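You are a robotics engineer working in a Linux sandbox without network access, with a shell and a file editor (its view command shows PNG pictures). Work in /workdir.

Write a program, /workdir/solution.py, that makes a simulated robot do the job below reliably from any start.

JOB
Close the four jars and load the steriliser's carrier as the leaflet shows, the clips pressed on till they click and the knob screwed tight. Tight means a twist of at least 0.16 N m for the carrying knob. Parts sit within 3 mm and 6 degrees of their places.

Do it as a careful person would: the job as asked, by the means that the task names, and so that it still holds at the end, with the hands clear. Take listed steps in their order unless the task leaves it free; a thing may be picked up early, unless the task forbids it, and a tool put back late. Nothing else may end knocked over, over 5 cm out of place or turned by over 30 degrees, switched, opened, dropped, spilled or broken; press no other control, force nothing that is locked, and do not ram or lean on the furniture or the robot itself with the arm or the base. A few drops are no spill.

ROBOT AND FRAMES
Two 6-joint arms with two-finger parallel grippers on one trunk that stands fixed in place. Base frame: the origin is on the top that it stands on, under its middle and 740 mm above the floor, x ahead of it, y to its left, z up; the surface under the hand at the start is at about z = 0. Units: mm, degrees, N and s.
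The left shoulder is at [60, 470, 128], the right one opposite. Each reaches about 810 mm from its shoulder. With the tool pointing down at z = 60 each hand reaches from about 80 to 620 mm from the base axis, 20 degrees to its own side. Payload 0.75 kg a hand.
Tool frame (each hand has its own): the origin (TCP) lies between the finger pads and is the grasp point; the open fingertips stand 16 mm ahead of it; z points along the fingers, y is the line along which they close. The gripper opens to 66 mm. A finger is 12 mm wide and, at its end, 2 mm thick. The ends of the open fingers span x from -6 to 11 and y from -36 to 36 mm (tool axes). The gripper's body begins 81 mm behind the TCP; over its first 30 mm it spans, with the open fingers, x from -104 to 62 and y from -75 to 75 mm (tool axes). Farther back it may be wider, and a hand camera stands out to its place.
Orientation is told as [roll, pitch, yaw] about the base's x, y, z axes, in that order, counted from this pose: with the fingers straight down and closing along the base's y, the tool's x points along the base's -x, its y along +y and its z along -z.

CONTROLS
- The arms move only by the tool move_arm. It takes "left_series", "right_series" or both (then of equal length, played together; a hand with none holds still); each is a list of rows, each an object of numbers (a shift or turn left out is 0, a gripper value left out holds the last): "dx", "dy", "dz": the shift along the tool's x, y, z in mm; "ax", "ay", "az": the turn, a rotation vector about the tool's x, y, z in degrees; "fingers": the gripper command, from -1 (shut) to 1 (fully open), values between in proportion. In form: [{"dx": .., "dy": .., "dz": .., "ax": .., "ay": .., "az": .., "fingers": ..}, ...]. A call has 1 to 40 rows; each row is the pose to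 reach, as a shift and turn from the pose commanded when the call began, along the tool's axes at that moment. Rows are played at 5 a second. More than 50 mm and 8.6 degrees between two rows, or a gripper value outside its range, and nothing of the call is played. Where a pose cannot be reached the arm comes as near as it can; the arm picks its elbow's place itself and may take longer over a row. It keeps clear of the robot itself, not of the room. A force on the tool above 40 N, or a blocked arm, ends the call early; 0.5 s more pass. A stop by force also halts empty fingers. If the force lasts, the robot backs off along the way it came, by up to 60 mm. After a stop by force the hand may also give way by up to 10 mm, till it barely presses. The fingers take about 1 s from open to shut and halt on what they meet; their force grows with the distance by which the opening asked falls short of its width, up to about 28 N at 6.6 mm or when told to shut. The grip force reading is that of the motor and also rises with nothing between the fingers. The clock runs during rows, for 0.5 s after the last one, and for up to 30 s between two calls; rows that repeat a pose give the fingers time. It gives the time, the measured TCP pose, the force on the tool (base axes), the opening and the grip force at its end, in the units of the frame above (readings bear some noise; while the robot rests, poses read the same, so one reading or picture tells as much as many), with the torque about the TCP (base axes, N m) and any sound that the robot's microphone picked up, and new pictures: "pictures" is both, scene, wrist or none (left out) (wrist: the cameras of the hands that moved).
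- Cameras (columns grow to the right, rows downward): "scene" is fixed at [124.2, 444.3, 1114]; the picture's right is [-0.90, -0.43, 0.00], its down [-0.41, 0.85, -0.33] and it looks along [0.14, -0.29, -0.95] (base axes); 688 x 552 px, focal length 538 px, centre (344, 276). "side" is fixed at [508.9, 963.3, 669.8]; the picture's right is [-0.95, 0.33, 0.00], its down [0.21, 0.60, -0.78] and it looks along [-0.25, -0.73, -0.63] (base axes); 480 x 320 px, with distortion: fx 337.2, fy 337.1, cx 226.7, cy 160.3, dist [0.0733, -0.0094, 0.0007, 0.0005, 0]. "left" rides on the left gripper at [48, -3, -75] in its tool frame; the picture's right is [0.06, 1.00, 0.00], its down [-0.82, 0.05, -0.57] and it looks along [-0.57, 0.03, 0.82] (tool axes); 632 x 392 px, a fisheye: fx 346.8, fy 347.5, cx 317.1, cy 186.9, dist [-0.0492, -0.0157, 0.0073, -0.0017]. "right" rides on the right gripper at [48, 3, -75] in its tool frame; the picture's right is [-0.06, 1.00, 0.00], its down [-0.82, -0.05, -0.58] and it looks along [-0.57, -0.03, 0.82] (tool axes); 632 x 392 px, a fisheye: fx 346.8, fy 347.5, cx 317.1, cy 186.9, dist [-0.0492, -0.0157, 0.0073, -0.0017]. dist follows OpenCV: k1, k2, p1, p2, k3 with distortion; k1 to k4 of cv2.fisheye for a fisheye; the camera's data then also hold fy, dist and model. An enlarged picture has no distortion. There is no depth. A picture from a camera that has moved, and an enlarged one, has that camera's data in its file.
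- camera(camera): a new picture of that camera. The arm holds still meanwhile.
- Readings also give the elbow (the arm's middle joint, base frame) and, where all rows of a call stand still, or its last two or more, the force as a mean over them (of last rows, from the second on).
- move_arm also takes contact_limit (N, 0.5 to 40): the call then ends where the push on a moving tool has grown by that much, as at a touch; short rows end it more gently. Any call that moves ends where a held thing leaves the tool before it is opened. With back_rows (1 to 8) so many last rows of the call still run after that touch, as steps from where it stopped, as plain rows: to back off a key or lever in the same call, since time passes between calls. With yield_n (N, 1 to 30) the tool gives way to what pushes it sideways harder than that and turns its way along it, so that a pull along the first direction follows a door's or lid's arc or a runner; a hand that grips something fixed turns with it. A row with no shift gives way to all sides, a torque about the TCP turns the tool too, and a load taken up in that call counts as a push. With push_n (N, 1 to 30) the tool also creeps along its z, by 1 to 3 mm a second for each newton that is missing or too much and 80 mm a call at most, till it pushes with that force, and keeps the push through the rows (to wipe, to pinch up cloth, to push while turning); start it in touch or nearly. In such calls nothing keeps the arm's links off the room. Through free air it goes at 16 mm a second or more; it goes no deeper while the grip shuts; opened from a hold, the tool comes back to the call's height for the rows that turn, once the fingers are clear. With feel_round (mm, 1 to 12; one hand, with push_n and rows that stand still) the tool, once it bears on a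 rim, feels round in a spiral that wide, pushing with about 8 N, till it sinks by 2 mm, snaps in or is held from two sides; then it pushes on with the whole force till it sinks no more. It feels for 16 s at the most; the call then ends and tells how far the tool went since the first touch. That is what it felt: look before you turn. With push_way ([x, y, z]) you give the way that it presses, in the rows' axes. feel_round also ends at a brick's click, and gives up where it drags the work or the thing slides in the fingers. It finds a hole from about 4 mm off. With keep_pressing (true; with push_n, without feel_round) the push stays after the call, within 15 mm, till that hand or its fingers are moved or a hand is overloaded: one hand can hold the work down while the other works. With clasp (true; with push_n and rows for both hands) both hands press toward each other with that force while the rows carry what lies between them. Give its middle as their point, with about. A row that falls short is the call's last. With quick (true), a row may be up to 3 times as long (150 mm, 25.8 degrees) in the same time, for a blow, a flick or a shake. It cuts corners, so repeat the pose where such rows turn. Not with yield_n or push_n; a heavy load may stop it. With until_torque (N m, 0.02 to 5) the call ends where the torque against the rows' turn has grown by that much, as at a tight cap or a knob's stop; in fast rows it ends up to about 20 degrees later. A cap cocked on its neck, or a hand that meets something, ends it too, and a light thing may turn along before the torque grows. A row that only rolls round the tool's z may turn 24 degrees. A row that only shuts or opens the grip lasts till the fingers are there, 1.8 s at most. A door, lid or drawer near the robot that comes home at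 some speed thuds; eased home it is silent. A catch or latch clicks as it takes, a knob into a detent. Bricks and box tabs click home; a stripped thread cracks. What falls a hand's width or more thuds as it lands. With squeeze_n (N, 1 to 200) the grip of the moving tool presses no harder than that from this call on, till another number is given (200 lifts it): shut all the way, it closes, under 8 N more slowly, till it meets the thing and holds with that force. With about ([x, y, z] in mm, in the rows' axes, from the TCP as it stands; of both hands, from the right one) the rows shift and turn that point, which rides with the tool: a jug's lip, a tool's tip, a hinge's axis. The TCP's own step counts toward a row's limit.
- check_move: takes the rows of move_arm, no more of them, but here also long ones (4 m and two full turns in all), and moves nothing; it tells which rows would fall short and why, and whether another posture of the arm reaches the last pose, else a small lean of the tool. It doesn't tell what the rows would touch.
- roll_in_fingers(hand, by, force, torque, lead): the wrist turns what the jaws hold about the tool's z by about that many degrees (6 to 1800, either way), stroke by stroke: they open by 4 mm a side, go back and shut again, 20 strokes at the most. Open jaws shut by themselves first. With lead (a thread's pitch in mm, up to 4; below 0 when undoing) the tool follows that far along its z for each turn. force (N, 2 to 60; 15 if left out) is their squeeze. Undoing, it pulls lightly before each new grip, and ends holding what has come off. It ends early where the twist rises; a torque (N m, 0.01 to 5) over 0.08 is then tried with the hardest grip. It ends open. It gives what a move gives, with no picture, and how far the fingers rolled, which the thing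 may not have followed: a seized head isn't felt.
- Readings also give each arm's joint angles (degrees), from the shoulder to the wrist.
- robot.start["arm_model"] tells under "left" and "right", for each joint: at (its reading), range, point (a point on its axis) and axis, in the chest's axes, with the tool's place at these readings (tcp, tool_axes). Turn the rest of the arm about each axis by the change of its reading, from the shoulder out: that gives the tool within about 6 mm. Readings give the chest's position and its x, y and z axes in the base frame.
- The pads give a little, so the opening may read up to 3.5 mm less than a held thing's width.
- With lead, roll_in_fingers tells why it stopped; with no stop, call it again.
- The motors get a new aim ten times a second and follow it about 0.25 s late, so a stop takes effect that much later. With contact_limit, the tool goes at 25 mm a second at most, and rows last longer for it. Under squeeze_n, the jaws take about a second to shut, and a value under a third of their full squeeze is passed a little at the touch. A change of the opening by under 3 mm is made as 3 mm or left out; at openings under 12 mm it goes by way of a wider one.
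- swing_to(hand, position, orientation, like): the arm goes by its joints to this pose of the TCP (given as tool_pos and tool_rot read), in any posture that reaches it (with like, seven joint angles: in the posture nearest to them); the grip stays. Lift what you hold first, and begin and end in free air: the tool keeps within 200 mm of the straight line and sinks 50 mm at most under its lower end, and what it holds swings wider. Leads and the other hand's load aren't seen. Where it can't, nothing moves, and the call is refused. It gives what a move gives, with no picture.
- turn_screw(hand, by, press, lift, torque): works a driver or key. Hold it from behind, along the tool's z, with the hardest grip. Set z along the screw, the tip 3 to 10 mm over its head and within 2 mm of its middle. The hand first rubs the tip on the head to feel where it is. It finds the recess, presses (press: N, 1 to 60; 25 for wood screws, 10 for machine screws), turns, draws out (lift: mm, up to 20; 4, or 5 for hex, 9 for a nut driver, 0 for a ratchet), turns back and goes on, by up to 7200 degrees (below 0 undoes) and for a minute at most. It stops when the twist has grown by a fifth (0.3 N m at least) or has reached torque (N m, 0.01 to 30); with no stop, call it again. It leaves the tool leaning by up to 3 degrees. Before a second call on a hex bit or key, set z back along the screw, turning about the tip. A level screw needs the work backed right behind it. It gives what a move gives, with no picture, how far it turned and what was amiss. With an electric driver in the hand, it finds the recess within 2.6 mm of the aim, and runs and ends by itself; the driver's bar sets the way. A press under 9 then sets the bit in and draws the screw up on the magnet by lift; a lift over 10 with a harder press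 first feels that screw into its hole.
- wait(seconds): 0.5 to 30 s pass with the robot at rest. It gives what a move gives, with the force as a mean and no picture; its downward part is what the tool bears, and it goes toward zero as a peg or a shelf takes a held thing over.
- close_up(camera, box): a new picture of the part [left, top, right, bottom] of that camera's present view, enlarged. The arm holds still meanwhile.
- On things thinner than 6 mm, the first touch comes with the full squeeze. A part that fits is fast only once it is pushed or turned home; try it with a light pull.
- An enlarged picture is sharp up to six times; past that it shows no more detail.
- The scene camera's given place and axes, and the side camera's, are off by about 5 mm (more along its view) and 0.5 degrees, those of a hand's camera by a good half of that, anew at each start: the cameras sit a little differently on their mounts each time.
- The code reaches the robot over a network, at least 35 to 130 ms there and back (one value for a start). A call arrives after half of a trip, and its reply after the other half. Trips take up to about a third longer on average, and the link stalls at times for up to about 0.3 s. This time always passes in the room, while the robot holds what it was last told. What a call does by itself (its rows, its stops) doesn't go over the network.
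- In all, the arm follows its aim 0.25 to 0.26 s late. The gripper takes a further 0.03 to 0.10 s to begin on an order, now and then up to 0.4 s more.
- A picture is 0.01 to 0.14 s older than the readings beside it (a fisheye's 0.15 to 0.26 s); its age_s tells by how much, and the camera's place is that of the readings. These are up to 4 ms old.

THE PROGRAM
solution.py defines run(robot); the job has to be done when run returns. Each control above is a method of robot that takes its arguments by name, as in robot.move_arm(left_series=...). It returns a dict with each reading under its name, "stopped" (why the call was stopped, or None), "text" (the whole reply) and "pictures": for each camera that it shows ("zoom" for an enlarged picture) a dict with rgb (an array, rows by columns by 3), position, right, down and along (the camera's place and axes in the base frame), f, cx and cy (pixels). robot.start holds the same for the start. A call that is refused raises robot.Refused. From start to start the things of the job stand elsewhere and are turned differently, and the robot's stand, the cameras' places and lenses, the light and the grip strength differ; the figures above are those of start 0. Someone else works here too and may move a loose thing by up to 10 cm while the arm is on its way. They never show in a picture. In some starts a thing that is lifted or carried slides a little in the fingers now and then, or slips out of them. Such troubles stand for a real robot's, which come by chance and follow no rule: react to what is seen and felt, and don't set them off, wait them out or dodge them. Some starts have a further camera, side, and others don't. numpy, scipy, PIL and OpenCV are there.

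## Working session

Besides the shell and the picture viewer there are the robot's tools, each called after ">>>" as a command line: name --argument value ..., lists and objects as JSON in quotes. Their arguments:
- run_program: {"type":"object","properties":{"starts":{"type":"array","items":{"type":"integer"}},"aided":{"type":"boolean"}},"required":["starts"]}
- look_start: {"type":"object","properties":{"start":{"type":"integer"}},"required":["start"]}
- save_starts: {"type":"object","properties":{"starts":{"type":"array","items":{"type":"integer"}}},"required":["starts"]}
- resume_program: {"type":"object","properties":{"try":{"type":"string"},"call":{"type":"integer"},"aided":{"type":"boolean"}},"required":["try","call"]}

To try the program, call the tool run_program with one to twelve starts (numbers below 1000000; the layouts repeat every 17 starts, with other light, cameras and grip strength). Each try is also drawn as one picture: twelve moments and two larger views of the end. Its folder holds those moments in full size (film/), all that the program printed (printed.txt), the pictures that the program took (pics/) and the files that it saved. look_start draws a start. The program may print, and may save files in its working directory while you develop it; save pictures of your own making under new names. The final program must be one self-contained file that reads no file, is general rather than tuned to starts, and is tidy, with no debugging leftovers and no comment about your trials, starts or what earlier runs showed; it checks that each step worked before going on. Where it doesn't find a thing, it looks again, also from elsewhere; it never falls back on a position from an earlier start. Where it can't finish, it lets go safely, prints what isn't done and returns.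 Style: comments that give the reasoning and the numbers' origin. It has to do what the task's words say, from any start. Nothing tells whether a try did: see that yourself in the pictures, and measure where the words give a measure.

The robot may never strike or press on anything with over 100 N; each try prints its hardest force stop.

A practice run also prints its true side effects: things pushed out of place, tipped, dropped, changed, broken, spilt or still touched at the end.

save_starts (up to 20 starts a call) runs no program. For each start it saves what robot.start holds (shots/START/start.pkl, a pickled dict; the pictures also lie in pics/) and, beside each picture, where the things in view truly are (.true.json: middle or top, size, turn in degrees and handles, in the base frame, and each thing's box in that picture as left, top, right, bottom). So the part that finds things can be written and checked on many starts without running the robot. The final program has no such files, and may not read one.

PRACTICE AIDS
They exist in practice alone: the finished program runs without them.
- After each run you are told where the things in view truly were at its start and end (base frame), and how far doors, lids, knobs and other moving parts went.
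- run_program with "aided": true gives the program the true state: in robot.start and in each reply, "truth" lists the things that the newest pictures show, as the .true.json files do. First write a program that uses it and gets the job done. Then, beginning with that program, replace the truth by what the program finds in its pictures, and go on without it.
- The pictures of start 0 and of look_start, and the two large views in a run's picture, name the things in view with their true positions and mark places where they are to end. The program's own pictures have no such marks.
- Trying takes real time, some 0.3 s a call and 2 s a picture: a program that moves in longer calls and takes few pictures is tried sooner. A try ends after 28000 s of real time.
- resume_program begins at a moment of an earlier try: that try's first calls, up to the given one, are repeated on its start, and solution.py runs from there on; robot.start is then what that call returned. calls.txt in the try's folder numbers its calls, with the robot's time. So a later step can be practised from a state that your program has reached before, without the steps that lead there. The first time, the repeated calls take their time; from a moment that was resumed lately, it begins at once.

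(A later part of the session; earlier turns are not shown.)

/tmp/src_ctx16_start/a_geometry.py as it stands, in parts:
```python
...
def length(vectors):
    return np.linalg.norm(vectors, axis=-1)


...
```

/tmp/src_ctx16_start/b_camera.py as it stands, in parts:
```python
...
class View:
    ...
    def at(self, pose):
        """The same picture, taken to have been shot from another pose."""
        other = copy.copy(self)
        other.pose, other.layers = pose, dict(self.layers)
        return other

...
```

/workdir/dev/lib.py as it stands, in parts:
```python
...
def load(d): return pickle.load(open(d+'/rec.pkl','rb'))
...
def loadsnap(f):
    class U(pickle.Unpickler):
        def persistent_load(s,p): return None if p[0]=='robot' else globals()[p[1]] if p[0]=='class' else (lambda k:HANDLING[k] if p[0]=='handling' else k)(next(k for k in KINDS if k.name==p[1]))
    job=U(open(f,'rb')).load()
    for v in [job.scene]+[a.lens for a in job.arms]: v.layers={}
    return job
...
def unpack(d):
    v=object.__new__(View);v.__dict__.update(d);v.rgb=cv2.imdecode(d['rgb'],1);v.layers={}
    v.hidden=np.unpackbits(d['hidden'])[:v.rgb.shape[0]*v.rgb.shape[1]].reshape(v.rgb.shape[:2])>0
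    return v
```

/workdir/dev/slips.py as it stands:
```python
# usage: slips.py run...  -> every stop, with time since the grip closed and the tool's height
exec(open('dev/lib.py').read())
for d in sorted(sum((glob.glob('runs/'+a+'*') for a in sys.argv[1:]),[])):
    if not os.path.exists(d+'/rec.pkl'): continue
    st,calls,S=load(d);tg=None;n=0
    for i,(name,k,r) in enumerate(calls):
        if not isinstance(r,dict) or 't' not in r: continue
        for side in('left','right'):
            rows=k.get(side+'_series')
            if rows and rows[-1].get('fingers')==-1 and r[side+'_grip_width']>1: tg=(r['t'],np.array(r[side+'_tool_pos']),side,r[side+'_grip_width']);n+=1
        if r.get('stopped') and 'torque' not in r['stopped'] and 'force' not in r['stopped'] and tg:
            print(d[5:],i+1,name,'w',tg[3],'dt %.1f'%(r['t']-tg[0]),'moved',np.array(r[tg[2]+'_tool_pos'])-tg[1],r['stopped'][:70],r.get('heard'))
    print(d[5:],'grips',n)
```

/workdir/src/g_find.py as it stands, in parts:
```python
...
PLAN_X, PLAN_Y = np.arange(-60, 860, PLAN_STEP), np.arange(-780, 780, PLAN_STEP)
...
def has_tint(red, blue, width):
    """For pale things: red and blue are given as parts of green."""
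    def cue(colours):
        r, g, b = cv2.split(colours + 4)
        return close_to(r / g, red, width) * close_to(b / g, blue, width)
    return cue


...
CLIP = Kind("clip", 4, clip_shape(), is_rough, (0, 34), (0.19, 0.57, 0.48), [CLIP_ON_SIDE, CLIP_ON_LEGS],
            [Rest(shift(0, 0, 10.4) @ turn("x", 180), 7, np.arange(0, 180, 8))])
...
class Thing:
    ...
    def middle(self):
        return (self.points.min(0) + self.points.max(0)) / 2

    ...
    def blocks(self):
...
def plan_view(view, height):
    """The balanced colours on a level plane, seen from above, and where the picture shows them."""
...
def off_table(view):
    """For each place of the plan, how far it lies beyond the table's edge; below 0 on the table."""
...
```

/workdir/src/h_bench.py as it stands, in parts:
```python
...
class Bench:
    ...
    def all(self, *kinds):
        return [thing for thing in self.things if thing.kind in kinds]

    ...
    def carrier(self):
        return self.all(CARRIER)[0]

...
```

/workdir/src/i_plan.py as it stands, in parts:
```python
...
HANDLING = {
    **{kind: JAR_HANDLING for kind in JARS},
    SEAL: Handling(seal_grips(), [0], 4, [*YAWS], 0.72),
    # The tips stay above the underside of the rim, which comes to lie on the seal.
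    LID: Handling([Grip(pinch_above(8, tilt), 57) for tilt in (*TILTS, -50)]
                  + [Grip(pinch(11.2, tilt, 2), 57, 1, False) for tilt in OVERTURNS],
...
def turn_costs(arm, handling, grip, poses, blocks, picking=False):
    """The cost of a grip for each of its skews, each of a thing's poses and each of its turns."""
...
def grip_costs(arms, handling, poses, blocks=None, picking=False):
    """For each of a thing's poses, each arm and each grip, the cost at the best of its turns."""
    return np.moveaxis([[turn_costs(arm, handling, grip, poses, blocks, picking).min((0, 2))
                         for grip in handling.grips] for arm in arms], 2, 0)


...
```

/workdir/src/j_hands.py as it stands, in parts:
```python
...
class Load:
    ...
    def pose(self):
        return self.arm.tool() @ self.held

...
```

```bash
cd /workdir; cat src/c_arm.py
```

```text
# ---------------------------------------------------------------------------------------------
# Arms
# ---------------------------------------------------------------------------------------------

# Link lengths and joint ranges as robot.start["arm_model"] gives them. Joints are counted here so
# that both arms share one chain; MIRROR turns them into the left arm's readings.
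SHOULDERS = {"left": shift(60, 470, 128), "right": shift(60, -470, 128)}
MIRROR = {"left": np.array([-1, 1, 1, -1, 1, -1]), "right": np.ones(6)}
ELBOW_OFFSET, UPPER_ARM, FOREARM, HAND_LENGTH = 59.55, 300.0, 300.0, 200.0
ELBOW_CRANK = np.degrees(np.arctan2(ELBOW_OFFSET, UPPER_ARM))      # the elbow's reading with the arm straight
FINGERS_DOWN = turn("y", 180)       # the tool pose that reads as roll = pitch = yaw = 0
FULL_OPENING = 66.0

# The joints are kept some degrees inside their ranges, which leaves room for the lead of the aim.
# The elbow is also kept from stretching out and the wrist from straightening, where a small move
# of the tool takes a large one of the joints.
JOINT_LOW = np.array([-165, -95, 26, -160, 14, -166])
JOINT_HIGH = np.array([165, 64, 168, 160, 120, 166])

STIFFNESS = np.array([1.5, 4.6, 4.2, 1.5, 3.0, 1.5])    # N m per degree, from pressing on the table

# Rough link masses (kg). They only give the shape of the gravity load; its effect is learnt.
UPPER_ARM_MASS, FOREARM_MASS, HAND_MASS = 0.8, 0.95, 1.1
MOST_LOAD = 12.0    # N m of these; with 0.8 more the shoulder's motor no longer raises a jar


def chain(joints):
    """The poses of the upper arm, forearm and tool, seen from the shoulder."""
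    q = np.moveaxis(np.asarray(joints, float), -1, 0)
    upper = turn("z", q[0]) @ turn("y", q[1])
    fore = upper @ shift(ELBOW_OFFSET, 0, UPPER_ARM) @ turn("y", q[2] - 90)
    wrist = fore @ shift(FOREARM) @ turn("x", q[3]) @ turn("y", q[4]) @ turn("x", q[5])
    return upper, fore, wrist @ shift(HAND_LENGTH) @ turn("y", 90)


def solve_chain(tool):
    """The joints, elbow up and wrist bent down, for tool poses seen from the shoulder.

    Out of reach the elbow comes out straight, which JOINT_LOW rules out.
    """
    wrist = tool[..., :3, 3] - HAND_LENGTH * tool[..., :3, 2]
    upper = np.hypot(ELBOW_OFFSET, UPPER_ARM)
    bend = np.arccos(np.clip((length(wrist) ** 2 - upper ** 2 - FOREARM ** 2) / (2 * upper * FOREARM), -1, 1))
    rise = (np.arctan2(length(wrist[..., :2]), wrist[..., 2])
            - np.arctan2(FOREARM * np.sin(bend), upper + FOREARM * np.cos(bend)))
    waist, shoulder, elbow = bearing(wrist), np.degrees(rise) - ELBOW_CRANK, np.degrees(bend) + ELBOW_CRANK
    rest = turn("y", 90 - shoulder - elbow) @ turn("z", -waist) @ tool @ turn("y", -90)
    hand = np.degrees([np.arctan2(rest[..., 1, 0], -rest[..., 2, 0]),
                       np.arccos(np.clip(rest[..., 0, 0], -1, 1)),
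                       np.arctan2(rest[..., 0, 1], rest[..., 0, 2])])
    return np.stack([waist, shoulder, elbow, *hand], -1)


def gravity_load(joints):
    """The torque (N m) that the arm's own weight puts on each joint."""
    upper, fore, tool = chain(joints)
    elbow, wrist = fore[..., :3, 3], tool[..., :3, 3] - HAND_LENGTH * tool[..., :3, 2]
    hand = wrist + 0.42 * HAND_LENGTH * tool[..., :3, 2]
    forearm = 0.4 * elbow + 0.6 * wrist
    on_wrist = HAND_MASS * (hand - wrist)
    on_elbow = HAND_MASS * (hand - elbow) + FOREARM_MASS * (forearm - elbow)
    on_shoulder = HAND_MASS * hand + FOREARM_MASS * forearm + UPPER_ARM_MASS * 0.7 * elbow
    pitch_axis = (fore @ turn("x", np.asarray(joints)[..., 3]))[..., :3, 1]
    levers = [(on_shoulder, upper[..., :3, 1]), (on_elbow, upper[..., :3, 1]),
              (on_wrist, fore[..., :3, 0]), (on_wrist, pitch_axis)]
    loads = [np.sum(np.cross(lever, [0, 0, -9.81e-3]) * axis, -1) for lever, axis in levers]
    return np.stack([0 * loads[0], *loads, 0 * loads[0]], -1)


def jacobian(joints):
    """The tool's shift and turn (rows) for one degree of each joint (columns)."""
    return gap(chain(joints + 0.01 * np.eye(6))[2], chain(joints)[2]).T / 0.01


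def resample(path, pace, gentle=False):
    """A path of joints in even steps of the tool, with short ones at its ends if gentle."""
    tools = chain(path)[2]
    steps = gap(tools[1:], tools[:-1])
    # A row may be 50 mm or 8.6 degrees long, so a degree counts for 5.8 mm. The drag of a nearly
    # straight elbow reads as a large force on the tool, so there its degrees count for much more.
    bend = np.radians(np.clip((path[1:, 2] + path[:-1, 2]) / 2 - ELBOW_CRANK, 12, 90))
    # A shoulder that is close to its limit rises only slowly.
    strain = np.clip(gravity_load(path[1:])[:, 1] - MOST_LOAD + 2.5, 0, 3.5)
    sizes = [length(steps[:, :3]), 5.8 * length(steps[:, 3:]), 2.5 * np.abs(np.diff(path[:, 2])) / np.sin(bend) ** 2,
             -13 * strain * np.diff(path[:, 1])]
    way = np.cumsum([0, *np.max(sizes, 0) + 1e-6])
    ends = [0.2, 0.55] if gentle and way[-1] > 3 * pace else []
    marks = np.cumsum([0, *ends, *np.ones(int(way[-1] / pace - 2 * sum(ends)) + 1), *ends[::-1]])
    return np.transpose([np.interp(marks / marks[-1], way / way[-1], joint) for joint in path.T])


class Lead:
    """How far each joint's aim must lie beyond the place where the joint is to come to rest.

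    A soft joint hangs under its load and stops short by its friction, which grows with the load
    and depends on the side that it comes from. A Kalman filter learns these three parts, and a
    fourth that holds only nearby, from every free move.
    """

    # Rows that are repeated scatter by this much at the tool (mm and degrees).
    SCATTER = np.array([0.8, 0.8, 1.4, 0.2, 0.2, 0.15])

    def __init__(self):
        # First guesses, from stepping each joint to and fro.
        self.weights = grid([0], [0.15] * 6, [0], [0])
        self.weights[1:3] = [-0.1, 0.3, 0.04, 0], [-0.09, 0.15, 0.04, 0]
        self.weights[3:5, 0] = -0.45, -0.25
        self.doubt = np.diag(np.tile([0.08, 0.12, 0.04, 0.1], 6) ** 2)

    @staticmethod
    def terms(joints, sides):
        load = gravity_load(joints)
        return np.stack([load, sides, sides * np.abs(load), np.ones_like(load)], -1)

    def expect(self, joints, sides):
        return np.sum(self.terms(joints, sides) * self.weights, -1)

    def learn(self, joints, sides, lead, travel, scatter=1.0):
        drift = min(0.01 + 0.003 * travel, 0.08)
        self.doubt += np.diag(np.tile([0, drift / 5, 0, drift], 6) ** 2)
        moved = sides != 0
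        terms = (np.eye(6)[:, :, None] * self.terms(joints, sides)).reshape(6, 24)[moved]
        scatter = (np.linalg.pinv(jacobian(joints)) * self.SCATTER * scatter)[moved]
        noise = scatter @ scatter.T + 0.03 ** 2 * np.eye(len(scatter))
        gain = self.doubt @ terms.T @ np.linalg.inv(terms @ self.doubt @ terms.T + noise)
        self.weights += (gain @ (lead[moved] - terms @ self.weights.ravel())).reshape(6, 4)
        self.doubt -= gain @ terms @ self.doubt


class Arm:
    """One arm with its hand camera. Joints are always those that the motors read."""

    # The readings' error, found by calibration: an offset and a flex under load (degrees per N m)
    # for each joint, then shift and turn of the shoulder and of the camera on the hand.
    OFFSET, FLEX, BASE, MOUNT = slice(0, 6), slice(6, 12), slice(12, 18), slice(18, 24)
    # What this make of arm has in common, and how far one arm may differ from that.
    USUAL = np.array([0, -0.1, 0.25, 0, 0, 0, 0, 0, -0.06, -0.08, -0.02, 0, *[0] * 12])
    SPREAD = np.array([1, 0.6, 0.6, 3, 3, 3, 0.01, 0.03, 0.07, 0.07, 0.07, 0.01,
                       10, 10, 2, 0.3, 0.3, 0.3, 3, 3, 3, 0.35, 0.35, 0.35])

    def __init__(self, robot, side):
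        self.robot, self.side = robot, side
        self.lens = View(robot.start["pictures"][side])
        self.mount = inverse(self.read_pose(robot.start)) @ self.lens.pose
        self.errors = self.USUAL.copy()
        self.lead = Lead()
        self.aim = None         # the commanded joints; None while they are not known
        self.goal = None        # the joints at which it was last to settle
        self.sides = None       # and the sense in which each of them came there
        self.heard = ""         # the sounds during its moves
        self.take(robot.start)

    # ----- where the arm is

    def read_pose(self, reply):
        pose = shift(*reply[self.side + "_tool_pos"])
        pose[:3, :3] = Rotation.from_euler("xyz", reply[self.side + "_tool_rot"], degrees=True).as_matrix()
        return pose @ FINGERS_DOWN

    def read_joints(self, pose):
        return solve_chain(inverse(SHOULDERS[self.side]) @ pose)

    def take(self, reply):
        self.reply = reply
        self.joints = self.read_joints(self.read_pose(reply))
        self.opening = reply[self.side + "_grip_width"]
        self.heard += reply.get("heard") or ""
        # A row that falls short is not told as a stop, but it ends the call all the same.
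        self.stopped = "a row was out of reach" if "out of reach" in reply.get("text", "") else reply.get("stopped")

    def links(self, joints, errors=None):
        """The true poses of the upper arm, forearm and tool for these joint readings."""
        errors = self.errors if errors is None else errors
        true = joints + errors[..., self.OFFSET] + errors[..., self.FLEX] * gravity_load(joints)
        base = SHOULDERS[self.side] @ to_pose(errors[..., self.BASE])
        return [base @ link for link in chain(true)]

    def tool(self, joints=None):
        return self.links(self.joints if joints is None else joints)[2]

    def camera(self, joints, errors=None):
        errors = self.errors if errors is None else errors
        return self.links(joints, errors)[2] @ nudge(self.mount, errors[..., self.MOUNT])

    def solve(self, tool):
        """The joint readings at which the tool truly has this pose."""
        base = SHOULDERS[self.side] @ to_pose(self.errors[self.BASE])
        joints = solve_chain(inverse(base) @ tool) - self.errors[self.OFFSET]
        return joints - self.errors[self.FLEX] * gravity_load(joints)

    @staticmethod
    def allows(joints):
        return np.all((joints >= JOINT_LOW) & (joints <= JOINT_HIGH), -1)

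    def without_fingers(self, view, opening):
        levels = [16, -20, -58]
        spans = np.transpose([*finger_outline(opening, levels), levels])
        corners = np.vstack([grid(span[:2], span[2:4], span[4:]) for span in spans])
        view = view.at(self.camera(self.joints))
        for side in (1, -1):
            view.hide(apply(self.tool(), corners * [1, side, 1]), 0.02 * view.focal[0])
        return view

    def picture(self, points=None, margin=25):
        """An enlarged picture of these points, or else the whole view, with the fingers masked."""
        self.take(self.robot.wait(seconds=0.5))     # the picture is up to 0.26 s old
        if points is None:
            shot = self.robot.camera(camera=self.side)["pictures"][self.side]
        else:
            box = self.lens.at(self.camera(self.joints)).box_round(points, margin, 1.0)
            shot = self.robot.close_up(camera=self.side, box=box)["pictures"]["zoom"]
        return self.without_fingers(View(shot), self.opening)

    # ----- moving

    def swing(self, aim):
        """Set the joints' aims outright. Rows meet their pose only to about 1 mm; this repeats to 0.3."""
        pose = SHOULDERS[self.side] @ chain(aim)[2]
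        angles = Rotation.from_matrix((pose @ FINGERS_DOWN)[:3, :3]).as_euler("xyz", degrees=True)
        like = np.insert(aim * MIRROR[self.side], 2, 0.0)
        try:
            self.take(self.robot.swing_to(hand=self.side, position=pose[:3, 3].tolist(),
                                          orientation=angles.tolist(), like=like.tolist()))
        except self.robot.Refused:
            if self.aim is None:
                raise Trouble(f"the {self.side} arm cannot take up its aim") from None
            self.send(resample(np.array([self.aim, aim]), 6)[1:])
        self.aim = None if self.stopped else aim
        return self.stopped

    def anchor(self):
        """Make the commanded pose known: rows are relative to it, and a stop changes it."""
        aim = self.joints + self.lead.expect(self.joints, np.zeros(6))
        self.swing(aim)
        self.aim = aim

    def send(self, aims, fingers=None, **options):
        """Play one row for each aim. Tells why the robot stopped early, if it did."""
        tools = chain(np.vstack([self.aim, aims]))[2]
        rows = [dict(zip(("dx", "dy", "dz", "ax", "ay", "az"), row.tolist()))
                for row in to_six(inverse(tools[0]) @ tools[1:])]
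        if fingers is not None:
            rows = [dict(row, fingers=fingers) for row in rows]
        try:
            self.take(self.robot.move_arm(**{self.side + "_series": rows}, **options))
        except self.robot.Refused as refusal:
            self.aim = None
            raise Trouble(f"a move of the {self.side} arm was refused: {refusal}") from None
        self.aim = None if self.stopped else aims[-1]
        return self.stopped

    def follow(self, path, pace=40.0, learn=True, **options):
        """Run along a path of joints, at about pace mm a row, with each joint's lead added."""
        if self.aim is None:
            self.anchor()
        path = resample(np.vstack([self.joints, path]), pace, gentle=True)
        sides = np.zeros_like(path)
        for i in range(1, len(path)):
            # A joint that has next to no way left is not worth turning back.
            needed = np.abs(path[i - 1:] - path[i - 1]).max(0) > 0.05
            sides[i] = np.where(needed, np.sign(path[i] - path[i - 1]), sides[i - 1])
        aims = np.vstack([self.aim, (path + self.lead.expect(path, sides))[1:]])
        # Where a joint turns back its lead jumps, which can make a row too long.
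        aims = np.vstack([resample(aims[i:i + 2], 47)[1:] for i in range(len(aims) - 1)] + [aims[-1]])
        # Calls are short enough for their turn to stay under half a circle.
        for part in np.array_split(aims, (len(aims) - 1) // 22 + 1):
            if self.send(part, **options):
                return self.stopped
        if learn:
            # Only a joint that has come a fair way from one side shows its friction.
            sides = sides[-1] * (np.abs(path[-4:] - path[-1]).max(0) > 0.25)
            self.learn(sides, np.abs(path[-1] - path[0]).sum())
        return None

    def learn(self, sides, travel, scatter=1.0):
        """Learn from the lead that a move has left. Beyond 3.5 degrees it is no friction, but an obstacle."""
        lead = self.aim - self.joints
        if np.abs(lead - self.lead.expect(self.joints, sides)).max() > 1.5: log('SURPRISE',lead-self.lead.expect(self.joints, sides),self.joints)  # DEV
        if np.abs(lead - self.lead.expect(self.joints, sides)).max() > 3.5:
            self.anchor()
            raise Trouble(f"the {self.side} arm is held up")
        self.lead.learn(self.joints, sides, lead, travel, scatter)

    def go(self, path, pace=40.0):
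        """Follow a path through free air."""
        stopped = self.follow(path, pace)
        if stopped:
            raise Trouble(f"the {self.side} arm was stopped: {stopped}")

    def line(self, tool):
        """The joints along the straight line from the tool's present pose to this one."""
        start = self.tool()
        return self.solve(nudge(start, np.linspace(0, 1, 9)[1:, None] * gap(tool, start)))

    def settle(self, tool, point, away, within, tries=6):
        """Bring a point that rides with the tool to its place, coming from the direction away.

        Tiny corrections are lost in the joints' friction, so each try backs every joint off by
        about half a degree and comes in afresh, with the lead learnt from the try before.
        """
        self.goal = self.solve(tool)
        back = self.solve(nudge(tool, [*(7 * away), 0, 0, 0])) - self.goal
        back[[0, 3]] = 0.4, -0.6    # waist and forearm roll, in the senses that cancel at the tool
        back = np.copysign(np.maximum(np.abs(back), 0.4), back)
        for done in range(tries):
            for joints in (self.goal + back, self.goal):
                way = joints - self.joints
                self.sides = np.sign(way)
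                self.swing(joints + self.lead.expect(joints, self.sides))
                self.check_free(self.tool(joints), point, 9)
                self.learn(self.sides * (np.abs(way) > 0.2), np.abs(way).sum(), 0.4)
            log('  settle',self.miss(tool, point))  # DEV
            if length(self.miss(tool, point) / within) < 1 + 0.12 * done:
                break

    def check_free(self, tool, point, lag):
        if self.stopped or length(self.miss(tool, point)) > lag:
            raise Trouble(f"the {self.side} hand has met something")

    def advance(self, tool, catch_up=False):
        """Go on from where the arm has settled. In free air it may also catch up what it lags."""
        start, self.goal = self.joints if catch_up else self.goal, self.solve(tool)
        before = self.lead.expect(start, self.sides)
        self.sides = np.where(np.abs(self.goal - start) > 0.15, np.sign(self.goal - start), self.sides)
        return self.swing(self.aim + self.goal - start + self.lead.expect(self.goal, self.sides) - before)

    def bear_down(self, force):
        """Add this much (N) to the downward push. Only aiming lower would push outward as well."""
        torques = -force * jacobian(self.joints)[2] * np.degrees(1e-3)
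        return self.swing(self.aim + torques / STIFFNESS)

    def roll(self, by, pace, **options):
        """Turn the last joint alone, by pace degrees a row."""
        angles = np.linspace(0, by, int(abs(by) / pace) + 2)[1:]
        return self.send(self.aim + angles[:, None] * np.eye(6)[5], **options)

    def miss(self, tool, point):
        """How far a point that rides with the tool is from where this pose would have it."""
        return (apply(self.tool(), [point]) - apply(tool, [point]))[0]

    def set_fingers(self, opening, squeeze=200):
        if self.aim is None:
            self.anchor()
        self.send(np.tile(self.aim, (3, 1)), float(2 * opening / FULL_OPENING - 1), squeeze_n=squeeze)
```

```bash
cd /workdir; python3 dev/slips.py 033 035 036 037 038 039 040 041 2>&1 | grep -v " grips " | cut -c1-170
```

```text
033_start103 153 move_arm w 55.6 dt 5.7 moved [-113.7 -165.2  113.2] stopped in row 8 (left hand): the held thing left the tool; the comman thud
033_start103 430 move_arm w 4.5 dt 6.4 moved [-44.8 340.3 196.3] stopped in row 13 (right hand): the held thing left the tool; the comm thud
033_start103 598 move_arm w 55.6 dt 5.0 moved [-16.1 -72.7 130.3] stopped in row 6 (left hand): the held thing left the tool; the comman None
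033_start107 110 move_arm w 55.2 dt 3.6 moved [-0.9  1.1 22.1] stopped in row 4 (left hand): the held thing left the tool; the comman None
036_start121 225 move_arm w 54.4 dt 5.4 moved [-27.4 -36.  110.2] stopped in row 7 (left hand): the held thing left the tool; the comman None
036_start123 107 move_arm w 56.2 dt 2.1 moved [ 0.8  0.9 26.3] stopped in row 4 (left hand): the held thing left the tool; the comman None
036_start205 113 move_arm w 54.7 dt 3.1 moved [ 0.6 -0.6 28.5] stopped in row 2 (left hand): the held thing left the tool; the comman None
037_start223 874 move_arm w 55.6 dt 2.2 moved [-0.5 -0.2 20.7] stopped in row 3 (left hand): the held thing left the tool; the comman None
037_start223 875 swing_to w 55.6 dt 2.9 moved [-0.5 -0.2 20.8] stopped (left hand): the held thing left the tool; the commanded pose  None
037_start231 184 move_arm w 54.7 dt 5.3 moved [-42.4 -75.3 115.9] stopped in row 7 (left hand): the held thing left the tool; the comman None
037_start232 401 move_arm w 4.8 dt 10.5 moved [139.  243.9 183.7] stopped in row 11 (right hand): the held thing left the tool; the comm thud
037_start232 1476 move_arm w 15.2 dt 17.0 moved [-530.1 -540.6   10. ] stopped in row 10 (right hand): the held thing left the tool; the comm crash, thud, thud, thud
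038_start223 1036 move_arm w 34.2 dt 28.7 moved [ -87.2 -120.3   34. ] stopped in row 9 (right hand): the held thing left the tool; the comma None
038_start232 471 move_arm w 55.6 dt 3.7 moved [-0.1  0.4 18.2] stopped in row 1 (right hand): the held thing left the tool; the comma None
038_start235 1050 move_arm w 34.4 dt 41.6 moved [  -1.7 -265.9   11.4] stopped in row 8 (right hand): the held thing left the tool; the comma None
038_start236 1025 move_arm w 34.4 dt 35.8 moved [  39.7 -265.1   53.2] stopped in row 5 (right hand): the held thing left the tool; the comma None
038_start242 106 move_arm w 56.2 dt 5.3 moved [-56.8 -11.4 115.9] stopped in row 6 (left hand): the held thing left the tool; the comman None
039_start247 818 move_arm w 27.2 dt 2.1 moved [-2.4  3.4 31.9] stopped in row 7 (right hand): the held thing left the tool; the comma None
039_start253 310 move_arm w 4.8 dt 5.7 moved [ 32.2  29.4 110.8] stopped in row 10 (right hand): the held thing left the tool; the comm thud
039_start257 505 move_arm w 55.6 dt 6.6 moved [-2.5 -6.1 64.2] stopped in row 10 (right hand): the held thing left the tool; the comm None
040_start259 107 move_arm w 56.2 dt 5.5 moved [-43.7  -3.  116.8] stopped in row 6 (left hand): the held thing left the tool; the comman None
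040_start261 110 move_arm w 55.6 dt 6.3 moved [126.2  -5.9  52.1] stopped in row 11 (left hand): the held thing left the tool; the comma None
041_start273 153 move_arm w 54.3 dt 5.2 moved [-36.8 -32.   87. ] stopped in row 6 (left hand): the held thing left the tool; the comman None
041_start275 563 move_arm w 55.5 dt 5.4 moved [-66.3 -66.7 148.1] stopped in row 8 (left hand): the held thing left the tool; the comman None
041_start277 207 move_arm w 49.9 dt 5.0 moved [ 23.    0.1 117.3] stopped in row 5 (left hand): the held thing left the tool; the comman crash
```

```bash
cd /workdir; cp -r src /tmp/src_ctx17_start; cat > /tmp/t26.py <<'E'
exec(open('/workdir/dev/lib.py').read())
for s in (141,179,210,247,316,940):
    job=loadsnap(f'runs/041_start272/s{s:04d}.snap')
    t=min(job.all(CLIP),key=lambda t:length(t.middle-[560,-15,0]))
    h=HANDLING[CLIP]
    c=grip_costs(job.arms,h,t.pose[None],job.blocks(t),True)[0]
    c0=grip_costs(job.arms,h,t.pose[None],[],True)[0]
    print(s,t.middle,[(a,g,round(c[a,g],2)) for a,g in np.argwhere(np.isfinite(c)).tolist()])
print([(a,g,round(c0[a,g],2)) for a,g in np.argwhere(np.isfinite(c0)).tolist()])
for s in (141,940):
  job=loadsnap(f'runs/041_start272/s{s:04d}.snap')
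  t=min(job.all(CLIP),key=lambda t:length(t.middle-[560,-15,0]))
  for a,g in np.argwhere(np.isfinite(c0)).tolist():
    arm=job.arms[a];G=h.grips[g];out=[]
    for other in job.things:
        if other is t: continue
        cc=turn_costs(arm,h,G,t.pose[None],other.blocks(),True)
        if not np.isfinite(cc.min()): out.append(other.kind.name)
    print(s,arm.side,g,out)
E
python3 /tmp/t26.py
```

```text
141 [563.91 -12.6    7.01] []
179 [563.91 -12.6    7.01] []
210 [563.91 -12.6    7.01] []
247 [563.91 -12.6    7.01] []
316 [563.91 -12.6    7.01] []
940 [563.91 -12.6    7.01] []
[(0, 22, np.float64(0.66)), (0, 23, np.float64(1.29)), (0, 27, np.float64(0.91)), (0, 29, np.float64(0.93)), (1, 4, np.float64(1.09)), (1, 5, np.float64(1.27)), (1, 6, np.float64(0.37)), (1, 7, np.float64(0.72)), (1, 23, np.float64(1.78))]
141 left 22 ['carrier']
141 left 23 ['carrier']
141 left 27 ['carrier']
141 left 29 ['carrier']
141 right 4 ['carrier']
141 right 5 ['carrier']
141 right 6 ['carrier']
141 right 7 ['carrier']
141 right 23 ['carrier']
940 left 22 ['carrier', 'seal', 'cherry jar', 'lid', 'clip']
940 left 23 ['carrier', 'seal', 'cherry jar', 'lid', 'clip']
940 left 27 ['carrier', 'seal', 'cherry jar', 'lid', 'clip']
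940 left 29 ['carrier', 'seal', 'cherry jar', 'lid', 'clip']
940 right 4 ['carrier', 'seal', 'bean jar', 'lid', 'clip', 'clip']
940 right 5 ['carrier', 'seal', 'bean jar', 'lid', 'clip', 'clip']
940 right 6 ['carrier', 'seal', 'seal', 'bean jar', 'lid', 'lid', 'clip', 'clip']
940 right 7 ['carrier', 'seal', 'seal', 'bean jar', 'lid', 'lid', 'clip', 'clip']
940 right 23 ['carrier', 'seal', 'seal', 'seal', 'cherry jar', 'bean jar', 'mirabelle jar', 'lid', 'lid', 'lid', 'clip', 'clip']
```

```bash
cd /workdir; cat dev/sub.py; cat /tmp/t22.py; grep -n "block(\|beside(\|\[-1\]" src/*.py | grep -v "DEV" | grep "block\|part\|beside" | cut -c1-190
```

```text
def sub(f,a,b,n=1):
    f='/workdir/src/'+f
    s=open(f).read();assert s.count(a)>=1,(f,a);open(f,'w').write(s.replace(a,b) if n==0 else s.replace(a,b,n))
def cut(f,a,b,new):
    f='/workdir/src/'+f
    s=open(f).read();i=s.index(a);j=s.index(b,i) if b else len(s);open(f,'w').write(s[:i]+new+s[j:])
exec(open('/workdir/dev/lib.py').read())
def log(*a): pass
from multiprocessing import Pool
if len(sys.argv)>1: exec(open(sys.argv[1]).read())
first={}
for r in sorted(glob.glob('runs/03[7-9]_*')+glob.glob('runs/040_*'))[::-1]:
    s=sorted(glob.glob(r+'/s*.snap'))
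    n=int(r.split('start')[1])
    if s and int(s[0][-9:-5])<110 and n%17 not in first: first[n%17]=s[0]
order=[JARS,[SEAL],[LID],[CLIP],[KNOB]]
def one(lay):
    job=loadsnap(first[lay]);out=[]
    for k,kinds in enumerate(order):
        gone=[t for ks in order[:k] for t in job.all(*ks)]
        seated=[p for st in job.steps[:k] for s in st for p in Thing(s.kind,s.pose(job.carrier)).blocks()]
        for t in job.all(*kinds):
            if t.kind is SEAL: continue
            blocks=job.blocks(t,*gone)+seated
            P=[]
            for d in (55,85):
                for a in range(0,360,30):
                    p=shift(d*np.cos(np.radians(a)),d*np.sin(np.radians(a)))@t.pose
                    m=Thing(t.kind,p).middle
                    if m[0]<735 and beside(m[0],m[1],np.array(job.blocks(t)).T).min()>38: P.append(p)
            if not P: continue
            P=np.array(P)
            c=grip_costs(job.arms,HANDLING[t.kind],P,blocks,picking=True).min((1,2))
            for p,x in zip(P,c):
                m=Thing(t.kind,p).middle
                out.append((lay,t.kind.name,t.middle[:2].round(),m[:2].round(),round(min(length(m[:2]-[60,s]) for s in (470,-470))),x))
    return out
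with Pool(2) as Pl: R=sum(Pl.map(one,sorted(first),1),[])
print(sorted(first),len(R))
import collections
for name in ('jar','lid','clip','knob'):
    S=[r for r in R if name in r[1]];B=[r for r in S if not np.isfinite(r[5])]
    print(name,len(S),len(B))
    for r in B: print('   ',*r[:5])
src/d_room.py:5:def block(x, y, top, radius=0.0, half=(0.0, 0.0), yaw=0.0):
src/d_room.py:12:ROBOT_BLOCKS = [block(0, 0, 1200, 25), block(0, 0, 60, 55), block(-130, 0, 1200, 40, (50, 80))] + [
src/d_room.py:13:    part for y in (470, -470) for part in (block(60, y, 25, 105), block(60, y, 180, 80))]
src/d_room.py:55:def beside(x, y, obstacle):
src/d_room.py:73:            aside, above = beside(x[near], y[near], obstacle), z[near] - top
src/g_find.py:134:            return [block(x, y, RING_TOP, 107), block(x, y, WASHER_TOP, 9), block(x, y, STUD_TOP, 4),
src/g_find.py:135:                    block(*tube[:2], TUBE_TOP, 11.2)]
src/g_find.py:137:            return [block(*apply(self.pose, [[150 + front / 2, 0, 0]])[0, :2], (front + 15) * 1.73, 0,
src/g_find.py:141:            return [block(*ring[:2], top, 28.6), block(*tab[:2], top, 7)]
src/g_find.py:143:            return [block(*self.middle[:2], top, np.ptp(self.points[:, 0]) / 2)]
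src/g_find.py:145:        return [block(*centre, 16 if self.kind is RACK else top, 0, np.divide(size, 2), angle)]
src/g_find.py:171:        robot = np.min([beside(PLAN_X[:, None], PLAN_Y, part) for part in ROBOT_BLOCKS], 0)
src/h_bench.py:7:FAR_WALL = block(1000, 0, 2000, 0, (150, 2000))
src/h_bench.py:8:ANYWHERE = block(400, 0, 195, 0, (300, 700))    # the table, as high as the thermometer
src/h_bench.py:318:        levels = {0, *(round(part[-1]) for other in self.things for part in other.blocks()
src/h_bench.py:319:                       if part[-1] < 130 and beside(*thing.middle[:2], part) < 10)}
src/h_bench.py:368:        self.unsafe = [block(*lost.middle[:2], np.ptp(kind.points[:, 2]) + 6, 130)] if lost else []
src/i_plan.py:177:    room = beside(spots[:, :1], spots[:, 1:2], np.array(blocks).T).min(1)
```

```bash
cd /workdir; cat src/e_edges.py src/b_camera.py; grep -n "^def " src/a_geometry.py
```

```text
# ---------------------------------------------------------------------------------------------
# Finding a shape's pose by its edges
# ---------------------------------------------------------------------------------------------
# A shape is a table of samples along its edges. A row holds the point, the edge's direction, the
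# normals of the two faces that meet there, and how much the sample counts when none, one or both
# of these faces look at the camera.
POINT, ALONG, FACE_A, FACE_B, COUNTS = (slice(i, i + 3) for i in range(0, 15, 3))
SHARP, SOFT, OUTLINE, HOLLOW, GLASS, UNSEEN = (
    (0, 1, 1), (0, 1, 0.4), (0, 1, 0), (0, 0, 0.5), (0.4, 1, 0.7), (0, 0, 0))


def edge(start, end, face_a, face_b, counts, step=2.5):
    start, end = np.array(start, float), np.array(end, float)
    parts = max(1, round(length(end - start) / step))
    return np.array([[*(start + (end - start) * (i + 0.5) / parts), *unit(end - start), *face_a, *face_b, *counts]
                     for i in range(parts)])


def moved(pose, edges):
    """The samples carried by a pose, or a copy of them for each pose of a stack."""
    vectors = edges[:, :12].reshape(-1, 3) @ np.swapaxes(pose[..., :3, :3], -1, -2)
    vectors[..., ::4, :] += pose[..., None, :3, 3]
    vectors = vectors.reshape(-1, 12)
    return np.hstack([vectors, np.tile(edges[:, COUNTS], (len(vectors) // len(edges), 1))])


def lathe(*profile, step=2.5):
    """A round body; its profile of (radius, height, counts) runs up the outside and down the inside."""
    corners = np.array([[radius, 0, height] for radius, height, _ in profile], float)
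    faces = unit(np.cross([0, 1, 0], np.diff(corners, axis=0)))
    edges = []
    for corner, (_, _, counts), below, above in zip(corners[1:], profile[1:], faces, faces[1:]):
        if any(counts):
            angles = np.linspace(0, 360, max(16, round(2 * np.pi * corner[0] / step)), endpoint=False)
            edges.append(moved(turn("z", angles), np.array([[*corner, 0, 1, 0, *below, *above, *counts]])))
    # A smooth side has an edge only where it turns away from the camera.
    for start, end, face, (_, _, counts) in zip(corners, corners[1:], faces, profile[1:]):
        if face[0] > 0.7 and length(end - start) > 3 and any(counts):
            halves = apply(turn("z", [-5, 5]), [face])[:, 0]
            edges.append(moved(turn("z", np.arange(0, 360, 10)), edge(start, end, *halves, OUTLINE, step)))
    return np.vstack(edges)


def prism(corners, low, high, counts=SHARP, step=2.5):
    """A polygon, given anticlockwise, drawn out from one height to another."""
    corners = np.array(corners, float)
    ahead = np.roll(corners, -1, 0)
    faces = unit(np.cross(np.pad(ahead - corners, [(0, 0), (0, 1)]), [0, 0, 1]))
    edges = []
    for a, b, face, before in zip(corners, ahead, faces, np.roll(faces, 1, 0)):
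        edges += [edge([*a, z], [*b, z], face, [0, 0, up], counts, step) for z, up in ((low, -1), (high, 1))]
        bend = np.cross(before, face)[2]
        edges.append(edge([*a, low], [*a, high], before, face,
                          counts if bend > 0.5 else OUTLINE if bend > 0 else HOLLOW if bend < -0.5 else UNSEEN, step))
    return np.vstack(edges)


def cuboid(left, right, front, back, low, high, counts=SHARP, step=2.5):
    return prism([(left, front), (right, front), (right, back), (left, back)], low, high, counts, step)


def unobstructed(points, eye, pillars):
    """Which points the eye sees past these upright cylinders (x, y, radius, top)."""
    free = np.ones(len(points), bool)
    sight = eye - points
    for x, y, radius, top in pillars:
        offset = [x, y] - points[:, :2]
        below_top = np.clip((top - points[:, 2]) / np.maximum(sight[:, 2], 1e-6), 0, 1)
        nearest = np.clip(np.sum(offset * sight[:, :2], 1) / (length(sight[:, :2]) ** 2 + 1e-6), 0, below_top)
        free &= (below_top == 0) | (length(offset - nearest[:, None] * sight[:, :2]) > radius)
    return free


class Shape:
    """The edges of a thing. With a tone, a measure of its colour, only rises of that tone count.

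    What lies behind a clear thing may outdo its tone.
    """

    def __init__(self, *edges, tone=None, clear=False):
        self.edges = np.vstack(edges)
        self.tone, self.clear = tone, clear

    def outline(self, view, pose, pillars=()):
        """The samples that face the camera, how much each counts, and which of them nothing hides."""
        sight = apply(inverse(pose), [view.eye]) - self.edges[:, POINT]
        facing = sum(np.sum(sight * self.edges[:, face], 1) > 0 for face in (FACE_A, FACE_B))
        counts = np.choose(facing, self.edges[:, COUNTS].T)
        edges, counts = self.edges[counts > 0], counts[counts > 0]
        points = apply(pose, edges[:, POINT])
        return edges, counts, view.shows(view.pixels(points)) & unobstructed(points, view.eye, pillars)

    def image(self, view):
        return view.layer(self.tone, lambda: cv2.GaussianBlur(
            view.colours if self.tone is None else self.tone(view.colours).astype(np.float32), (0, 0), 0.6))


def project(view, poses, edges):
    """Each sample's pixel, and the direction in the picture that leads out across its edge."""
    pixels, ahead, outward = (view.pixels(apply(poses, edges[:, POINT] + 0.1 * way))
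                              for way in (0, edges[:, ALONG], edges[:, FACE_A] + edges[:, FACE_B]))
    across = unit(ahead - pixels)[..., ::-1] * [1, -1]
    return pixels, across * np.copysign(1, np.sum(across * (outward - pixels), -1))[..., None]


def nearest_edges(image, pixels, across, width):
    """How far across each sample the likeliest edge lies (pixels), and how steep it is."""
    steps = np.arange(-round(5 * width) - 3, round(5 * width) + 4) / 2
    aside = np.array([-1.5, 0, 1.5])[:, None, None, None] * (across[:, None, ::-1] * [1, -1])
    places = (pixels[:, None] + steps[:, None] * across[:, None] + aside).astype(np.float32)
    strips = [cv2.remap(image, strip, None, cv2.INTER_CUBIC, borderMode=cv2.BORDER_REPLICATE) for strip in places]
    profile = sum(strips) / 3
    slope, lengthwise = profile[:, :-2] - profile[:, 2:], (strips[2] - strips[0])[:, 1:-1] / 3
    slope, lengthwise = ((length(slope), length(lengthwise)) if image.ndim == 3
                         else (np.maximum(slope, 0), np.abs(lengthwise)))
    slope = np.sqrt(np.maximum(slope ** 2 - (2 * lengthwise) ** 2, 0))     # drops edges over 27 degrees askew
    before, here, after = slope[:, :-2], slope[:, 1:-1], slope[:, 2:]
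    peaks = np.sqrt(here) * ((here > before) & (here >= after)) * np.exp(-0.5 * (steps[2:-2] / width) ** 2)
    best = np.arange(len(pixels)), peaks.argmax(1)
    between_steps = 0.25 * (before - after)[best] / np.minimum((before + after - 2 * here)[best], -1e-6)
    return steps[2:-2][best[1]] + np.clip(between_steps, -0.25, 0.25), here[best] * (peaks[best] > 0)


class Fit:
    """The pose, close to a first guess, at which a shape's edges lie on those in the views.

    doubt holds the guess's six standard deviations, or, in columns, the ways in which it may be
    wrong. count is the number of samples in sight, seen their share of all, and score the share of
    them that lie on an edge. weight is the inverse covariance that the pictures alone give.
    """

    FAINT, CLEAR = 1.2, 6.0     # steepness (grey levels per pixel) of picture noise and of a sure edge
    SCATTER = 0.1               # pixels; what is left of the errors when all samples are averaged

    def __init__(self, shape, views, guess, doubt, start=None, widths=(3, 2, 1.4, 1, 1), pillars=()):
        modes = np.diag(doubt) if np.ndim(doubt) == 1 else doubt
        self.pose = guess if start is None else start
        amounts = np.linalg.lstsq(modes, gap(self.pose, guess), rcond=None)[0]
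        for width in widths:
            slopes, misses, steep, counts, total = map(np.concatenate, zip(
                *(self.compare(shape, view, width, pillars) for view in views)))
            sure = np.clip((steep - self.FAINT) / (self.CLEAR - self.FAINT), 0, 1) ** 0.5
            step = np.zeros(len(amounts))
            for _ in range(4):
                left = misses - slopes @ modes @ step
                weights = counts * sure / (1 + (2 * left / width) ** 2) / (total.mean() * (width * self.SCATTER) ** 2)
                self.weight = slopes.T * weights @ slopes
                step = np.linalg.solve(modes.T @ self.weight @ modes + np.eye(len(step)),
                                       modes.T @ (slopes.T @ (weights * misses)) - amounts)
            amounts += step
            self.pose = nudge(guess, modes @ amounts)
        self.score = np.sum(counts * sure * np.exp(-0.5 * (left / widths[-1]) ** 2)) / max(counts.sum(), 1e-6)
        self.count, self.seen = counts.sum(), counts.sum() / total.sum()
        self.shape, self.views, self.widths, self.pillars = shape, views, widths, pillars

    def judged(self):
        """Once the tone has found a clear thing's pose, edges of any colour count for half of its score."""
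        if self.shape.clear:
            plain = Fit(Shape(self.shape.edges), self.views, self.pose, [0.25] * 6, None, self.widths[-4:], self.pillars)
            self.score = (self.score + plain.score) / 2
        return self

    def compare(self, shape, view, width, pillars):
        edges, counts, free = shape.outline(view, self.pose, pillars)
        pixels, across = project(view, self.pose, edges)
        nudged = view.pixels(apply(nudge(self.pose, 0.01 * np.eye(6)), edges[:, POINT]))
        slopes = np.sum((nudged - pixels) * across, -1).T / 0.01
        misses, steep = nearest_edges(shape.image(view), np.clip(pixels, -9, 9999), across, width)
        return slopes, misses, steep, counts * free, [counts.sum()]


def edge_field(image, hidden, blur):
    """At each pixel, the edges nearby as a vector; colour edges have no sign, so their angle is doubled."""
    image = cv2.GaussianBlur(image, (0, 0), max(0.5, blur / 3))
    right, down = (cv2.Sobel(image, cv2.CV_32F, *order, scale=max(1, blur / 2) / 8) for order in ((1, 0), (0, 1)))
    if image.ndim == 3:
        dot = functools.partial(np.einsum, "ijk,ijk->ij")
        field = np.dstack([dot(right, right) - dot(down, down), 2 * dot(right, down)])
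        field /= length(field)[..., None] + (0.6 * Fit.CLEAR) ** 2
    else:
        field = -np.dstack([right, down])
        field /= length(field)[..., None] + Fit.CLEAR
    return cv2.GaussianBlur(field * ~hidden[..., None], (0, 0), blur)


def scan(shape, view, guesses, shifts, step, keep, pillars):
    """Try each guess at each shift, which lie step mm apart, and give the best few poses."""
    blur = max(1.0, round(1.1 * step * view.scale(guesses[0])) / 2)
    image, origins = shape.image(view), np.array(guesses)[:, :3, 3]
    reach = length(shape.edges[:, POINT]).max() + length(shifts).max() + 4 * step
    bounds = view.pixels(grid(*np.linspace(origins.min(0) - reach, origins.max(0) + reach, 3).T))
    low, high = np.clip(bounds.min(0), 0, view.size - 8).astype(int), np.clip(bounds.max(0), 0, view.size).astype(int) + 8
    window = np.s_[low[1]:high[1], low[0]:high[0]]
    field = edge_field(image[window], view.hidden[window], blur)
    scores = []
    for guess in guesses:
        edges, counts, _ = shape.outline(view, guess)
        few = np.random.default_rng(0).permutation(len(edges))[:220]
        points = apply(guess, edges[few, POINT])
        counts = counts[few] * unobstructed(points, view.eye, pillars) / counts[few].sum()
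        right, down = project(view, guess, edges[few])[1].T
        expected = [right * right - down * down, 2 * right * down] if image.ndim == 3 else [right, down]
        places = (view.pixels(points + shifts[:, None]) - low).astype(np.float32)
        found = cv2.remap(field, places, None, cv2.INTER_LINEAR)
        scores.append(found.reshape(len(shifts), -1) @ (np.transpose(expected) * counts[:, None]).ravel())
    poses = (shift(*shifts.T) @ np.array(guesses)[:, None]).reshape(-1, 4, 4)
    order = np.argsort(-np.ravel(scores))[:400]
    marks = apply(poses[order], shape.edges[::len(shape.edges) // 12, POINT])
    best = []
    for i in range(len(order)):
        if len(best) < keep and all(length(marks[i] - marks[j]).max() > 2.1 * step for j in best):
            best.append(i)
    return poses[order[best]]


def locate(shape, view, guesses, doubt, spread, step, plane=np.eye(3), keep=3, pillars=(), centred=False):
    """The best fit within spread mm of the guesses, along the first two columns of plane.

    The doubt is counted from the first guess if centred, else from each pose that the scan finds.
    """
    span = np.arange(-round(spread / step), round(spread / step) + 1) * step
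    scale = view.scale(guesses[0])
    last = max(1.0, 0.3 * scale)    # the shapes are true to about 0.3 mm
    widths = [*np.geomspace(max(0.8 * step * scale, 2 * last), last, 5), last]
    fits = [Fit(shape, [view], guesses[0] if centred else start, doubt, start, widths, pillars)
            for start in scan(shape, view, guesses, grid(span, span, [0]) @ plane.T, step, keep, pillars)]
    return max(fits, key=lambda fit: fit.score)


def about(point, pose, doubt):
    """The ways in which a pose may be wrong, if it turns about this point and not its origin."""
    return gap(shift(*point) @ to_pose(0.01 * np.diag(doubt)) @ shift(*-np.asarray(point)) @ pose, pose).T / 0.01


# ---------------------------------------------------------------------------------------------
# Cameras
# ---------------------------------------------------------------------------------------------

class View:
    """One picture with its lens and its pose (x right, y down, z along the view)."""

    def __init__(self, picture):
        self.rgb = np.ascontiguousarray(picture["rgb"])
        self.pose = shift(*picture["position"])
        axes = np.transpose([picture["right"], picture["down"], picture["along"]])
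        self.pose[:3, :3] = Rotation.from_matrix(axes).as_matrix()
        self.focal = np.array([picture["f"], picture.get("fy", picture["f"])], float)
        self.centre = np.array([picture["cx"], picture["cy"]], float)
        self.fisheye = picture["dist"] if picture.get("model") == "fisheye" else None
        self.hidden = np.zeros(self.rgb.shape[:2], bool)    # pixels that show the robot itself
        self.layers = {}

    def layer(self, name, make):
        """An image worked out from the picture, made only once."""
        if name not in self.layers:
            self.layers[name] = make()
        return self.layers[name]

    @property
    def colours(self):
        return self.layer("colours", lambda: self.rgb.astype(np.float32))

    @property
    def eye(self):
        return self.pose[:3, 3]

    @property
    def size(self):
        return np.array(self.rgb.shape[1::-1])

    def at(self, pose):
        """The same picture, taken to have been shot from another pose."""
        other = copy.copy(self)
        other.pose, other.layers = pose, dict(self.layers)
        return other

    def scale(self, pose):
        """Pixels per mm at this place."""
        return self.focal[0] / length(pose[:3, 3] - self.eye)

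    def bend(self, angle):
        """The fisheye's radius, in focal lengths, for a ray at this angle (radians)."""
        return angle * np.polyval([*self.fisheye[::-1], 1.0], angle * angle)

    def pixels(self, points):
        local = (np.asarray(points, float) - self.eye) @ self.pose[:3, :3]
        if self.fisheye is None:
            flat = local[..., :2] / np.maximum(local[..., 2:], 1e-3)
        else:
            # The lens polynomial holds only a little beyond the picture's corners (1.15 rad).
            angle = np.arctan2(length(local[..., :2]), local[..., 2])
            radius = np.where(angle < 1.3, self.bend(angle), angle)
            flat = unit(local[..., :2]) * radius[..., None]
        return flat * self.focal + self.centre

    def rays(self, pixels):
        flat = (np.asarray(pixels, float) - self.centre) / self.focal
        if self.fisheye is not None:
            radius = angle = length(flat)[..., None] + 1e-9
            for _ in range(8):
                angle = angle * radius / self.bend(angle)
            flat = unit(flat) * np.tan(angle)
        return unit(np.concatenate([flat, np.ones_like(flat[..., :1])], -1)) @ self.pose[:3, :3].T

    def on_level(self, pixels, height):
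        """Where the rays of these pixels meet the level plane at this height."""
        rays = self.rays(pixels)
        return self.eye + rays * (height - self.eye[2]) / np.minimum(rays[..., 2:], -1e-3)

    def shows(self, pixels, border=3):
        """Which pixels lie in the picture and not on the robot."""
        inside = np.all((pixels >= border) & (pixels < self.size - 1 - border), -1)
        return inside & ~self.sample(self.hidden, pixels)

    def sample(self, image, pixels):
        cells = np.clip(np.rint(pixels), 0, self.size - 1).astype(int)
        return image[cells[..., 1], cells[..., 0]]

    def hide(self, points, margin):
        """Mark the convex hull of these points, widened by margin pixels, as robot."""
        hull = cv2.convexHull(np.clip(self.pixels(points), -2e4, 2e4).astype(np.int32))
        mask = self.hidden.astype(np.uint8)
        cv2.fillConvexPoly(mask, hull, 1)
        cv2.polylines(mask, [hull], True, 1, max(1, int(2 * margin)))
        self.hidden = mask > 0

    def box_round(self, points, margin, aspect):
        """A close-up box of this width-to-height ratio that holds the points, as far as it can."""
        pixels = np.clip(self.pixels(points), 0, self.size)
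        low, high = pixels.min(0) - margin, pixels.max(0) + margin
        # Enlarging more than six times shows no more detail.
        width = max(high[0] - low[0], (high[1] - low[1]) * aspect, self.size[0] / 6)
        span = np.minimum([width, width / aspect], self.size)
        low = np.clip((low + high - span) / 2, 0, self.size - span)
        return [int(v) for v in (*low, *(low + span))]


40:def turn(axis, angle):
51:def shift(x=0.0, y=0.0, z=0.0):
58:def to_pose(six):
67:def to_six(pose):
72:def inverse(pose):
76:def apply(pose, points):
81:def nudge(pose, six):
89:def gap(pose, start):
96:def length(vectors):
100:def unit(vectors):
104:def wrap(angle, period=360.0):
108:def bearing(vector):
112:def lean(pose):
117:def grid(*axes):
```

```bash
cd /workdir; cat > /tmp/t27.py <<'E'
exec(open('/workdir/dev/lib.py').read())
def log(*a): pass
first={}
for r in sorted(glob.glob('runs/039_*')+glob.glob('runs/04[01]_*'))[::-1]:
    s=sorted(glob.glob(r+'/s*.snap'))
    n=int(r.split('start')[1])
    if s and int(s[0][-9:-5])<110 and n%17 not in first: first[n%17]=r,s[0]
for lay in sorted(first):
    r,s=first[lay];job=loadsnap(s);S=load(r[:])[2] if 0 else pickle.load(open(r+'/rec.pkl','rb'))[2]
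    v=unpack(S['overviews'][0]).at(job.scene.pose)
    colours, shown, _ = plan_view(v, 0)
    bare = shown & (has_tint(0.887, 1.042, 0.05)(colours) > 0.3) & (colours[..., 1] > 80)
    wide = cv2.morphologyEx(bare.astype(np.uint8), cv2.MORPH_OPEN, np.ones((13, 13)))
    P=np.argwhere(wide)*2.0+[PLAN_X[0],PLAN_Y[0]]
    o=off_table(v)
    d=[(t.kind.name,t.middle[:2].round().tolist(),round(-o[np.searchsorted(PLAN_X,t.middle[0]),np.searchsorted(PLAN_Y,t.middle[1])])) for t in job.things if t.kind in HANDLING]
    print(lay,P.min(0),P.max(0),job.carrier.pose[:2,3].round(),[x for x in d if x[2]<150])
E
python3 /tmp/t27.py
```

```text
0 [ -46. -600.] [840. 702.] [381.  48.] [('mirabelle jar', [487.0, 590.0], 110)]
1 [ -60. -658.] [780. 640.] [190.  12.] [('mirabelle jar', [264.0, 515.0], 126)]
2 [ -60. -688.] [812. 612.] [379. -39.] []
3 [ -60. -550.] [766. 748.] [335.  91.] [('clip', [652.0, -107.0], 116)]
4 [ -30. -586.] [850. 710.] [392. 109.] []
5 [ -34. -614.] [846. 684.] [385.  51.] [('cherry jar', [168.0, 661.0], 24), ('lid', [478.0, 583.0], 102)]
6 [ -60. -608.] [774. 692.] [339.  45.] []
7 [ -48. -648.] [828. 648.] [410.  13.] [('mirabelle jar', [466.0, 500.0], 148), ('clip', [704.0, -322.0], 124)]
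8 [ -52. -604.] [828. 696.] [380.  53.] [('mirabelle jar', [446.0, 600.0], 96), ('clip', [95.0, -270.0], 148)]
9 [ -52. -618.] [826. 682.] [389.  31.] []
10 [ -60. -658.] [782. 640.] [343.  -9.] [('mirabelle jar', [484.0, 504.0], 138), ('lid', [312.0, 547.0], 94)]
11 [ -42. -708.] [836. 592.] [397. -58.] []
12 [ -58. -602.] [822. 696.] [335.  36.] []
13 [ -50. -608.] [830. 692.] [390.  42.] [('clip', [239.0, -477.0], 134)]
14 [ -60. -646.] [778. 652.] [325.  -1.] [('clip', [673.0, -154.0], 106)]
15 [ -42. -704.] [836. 594.] [427. -54.] [('lid', [432.0, 512.0], 82), ('clip', [707.0, -150.0], 130)]
16 [ -60. -640.] [792. 658.] [386.  33.] [('cherry jar', [477.0, 517.0], 142)]
```

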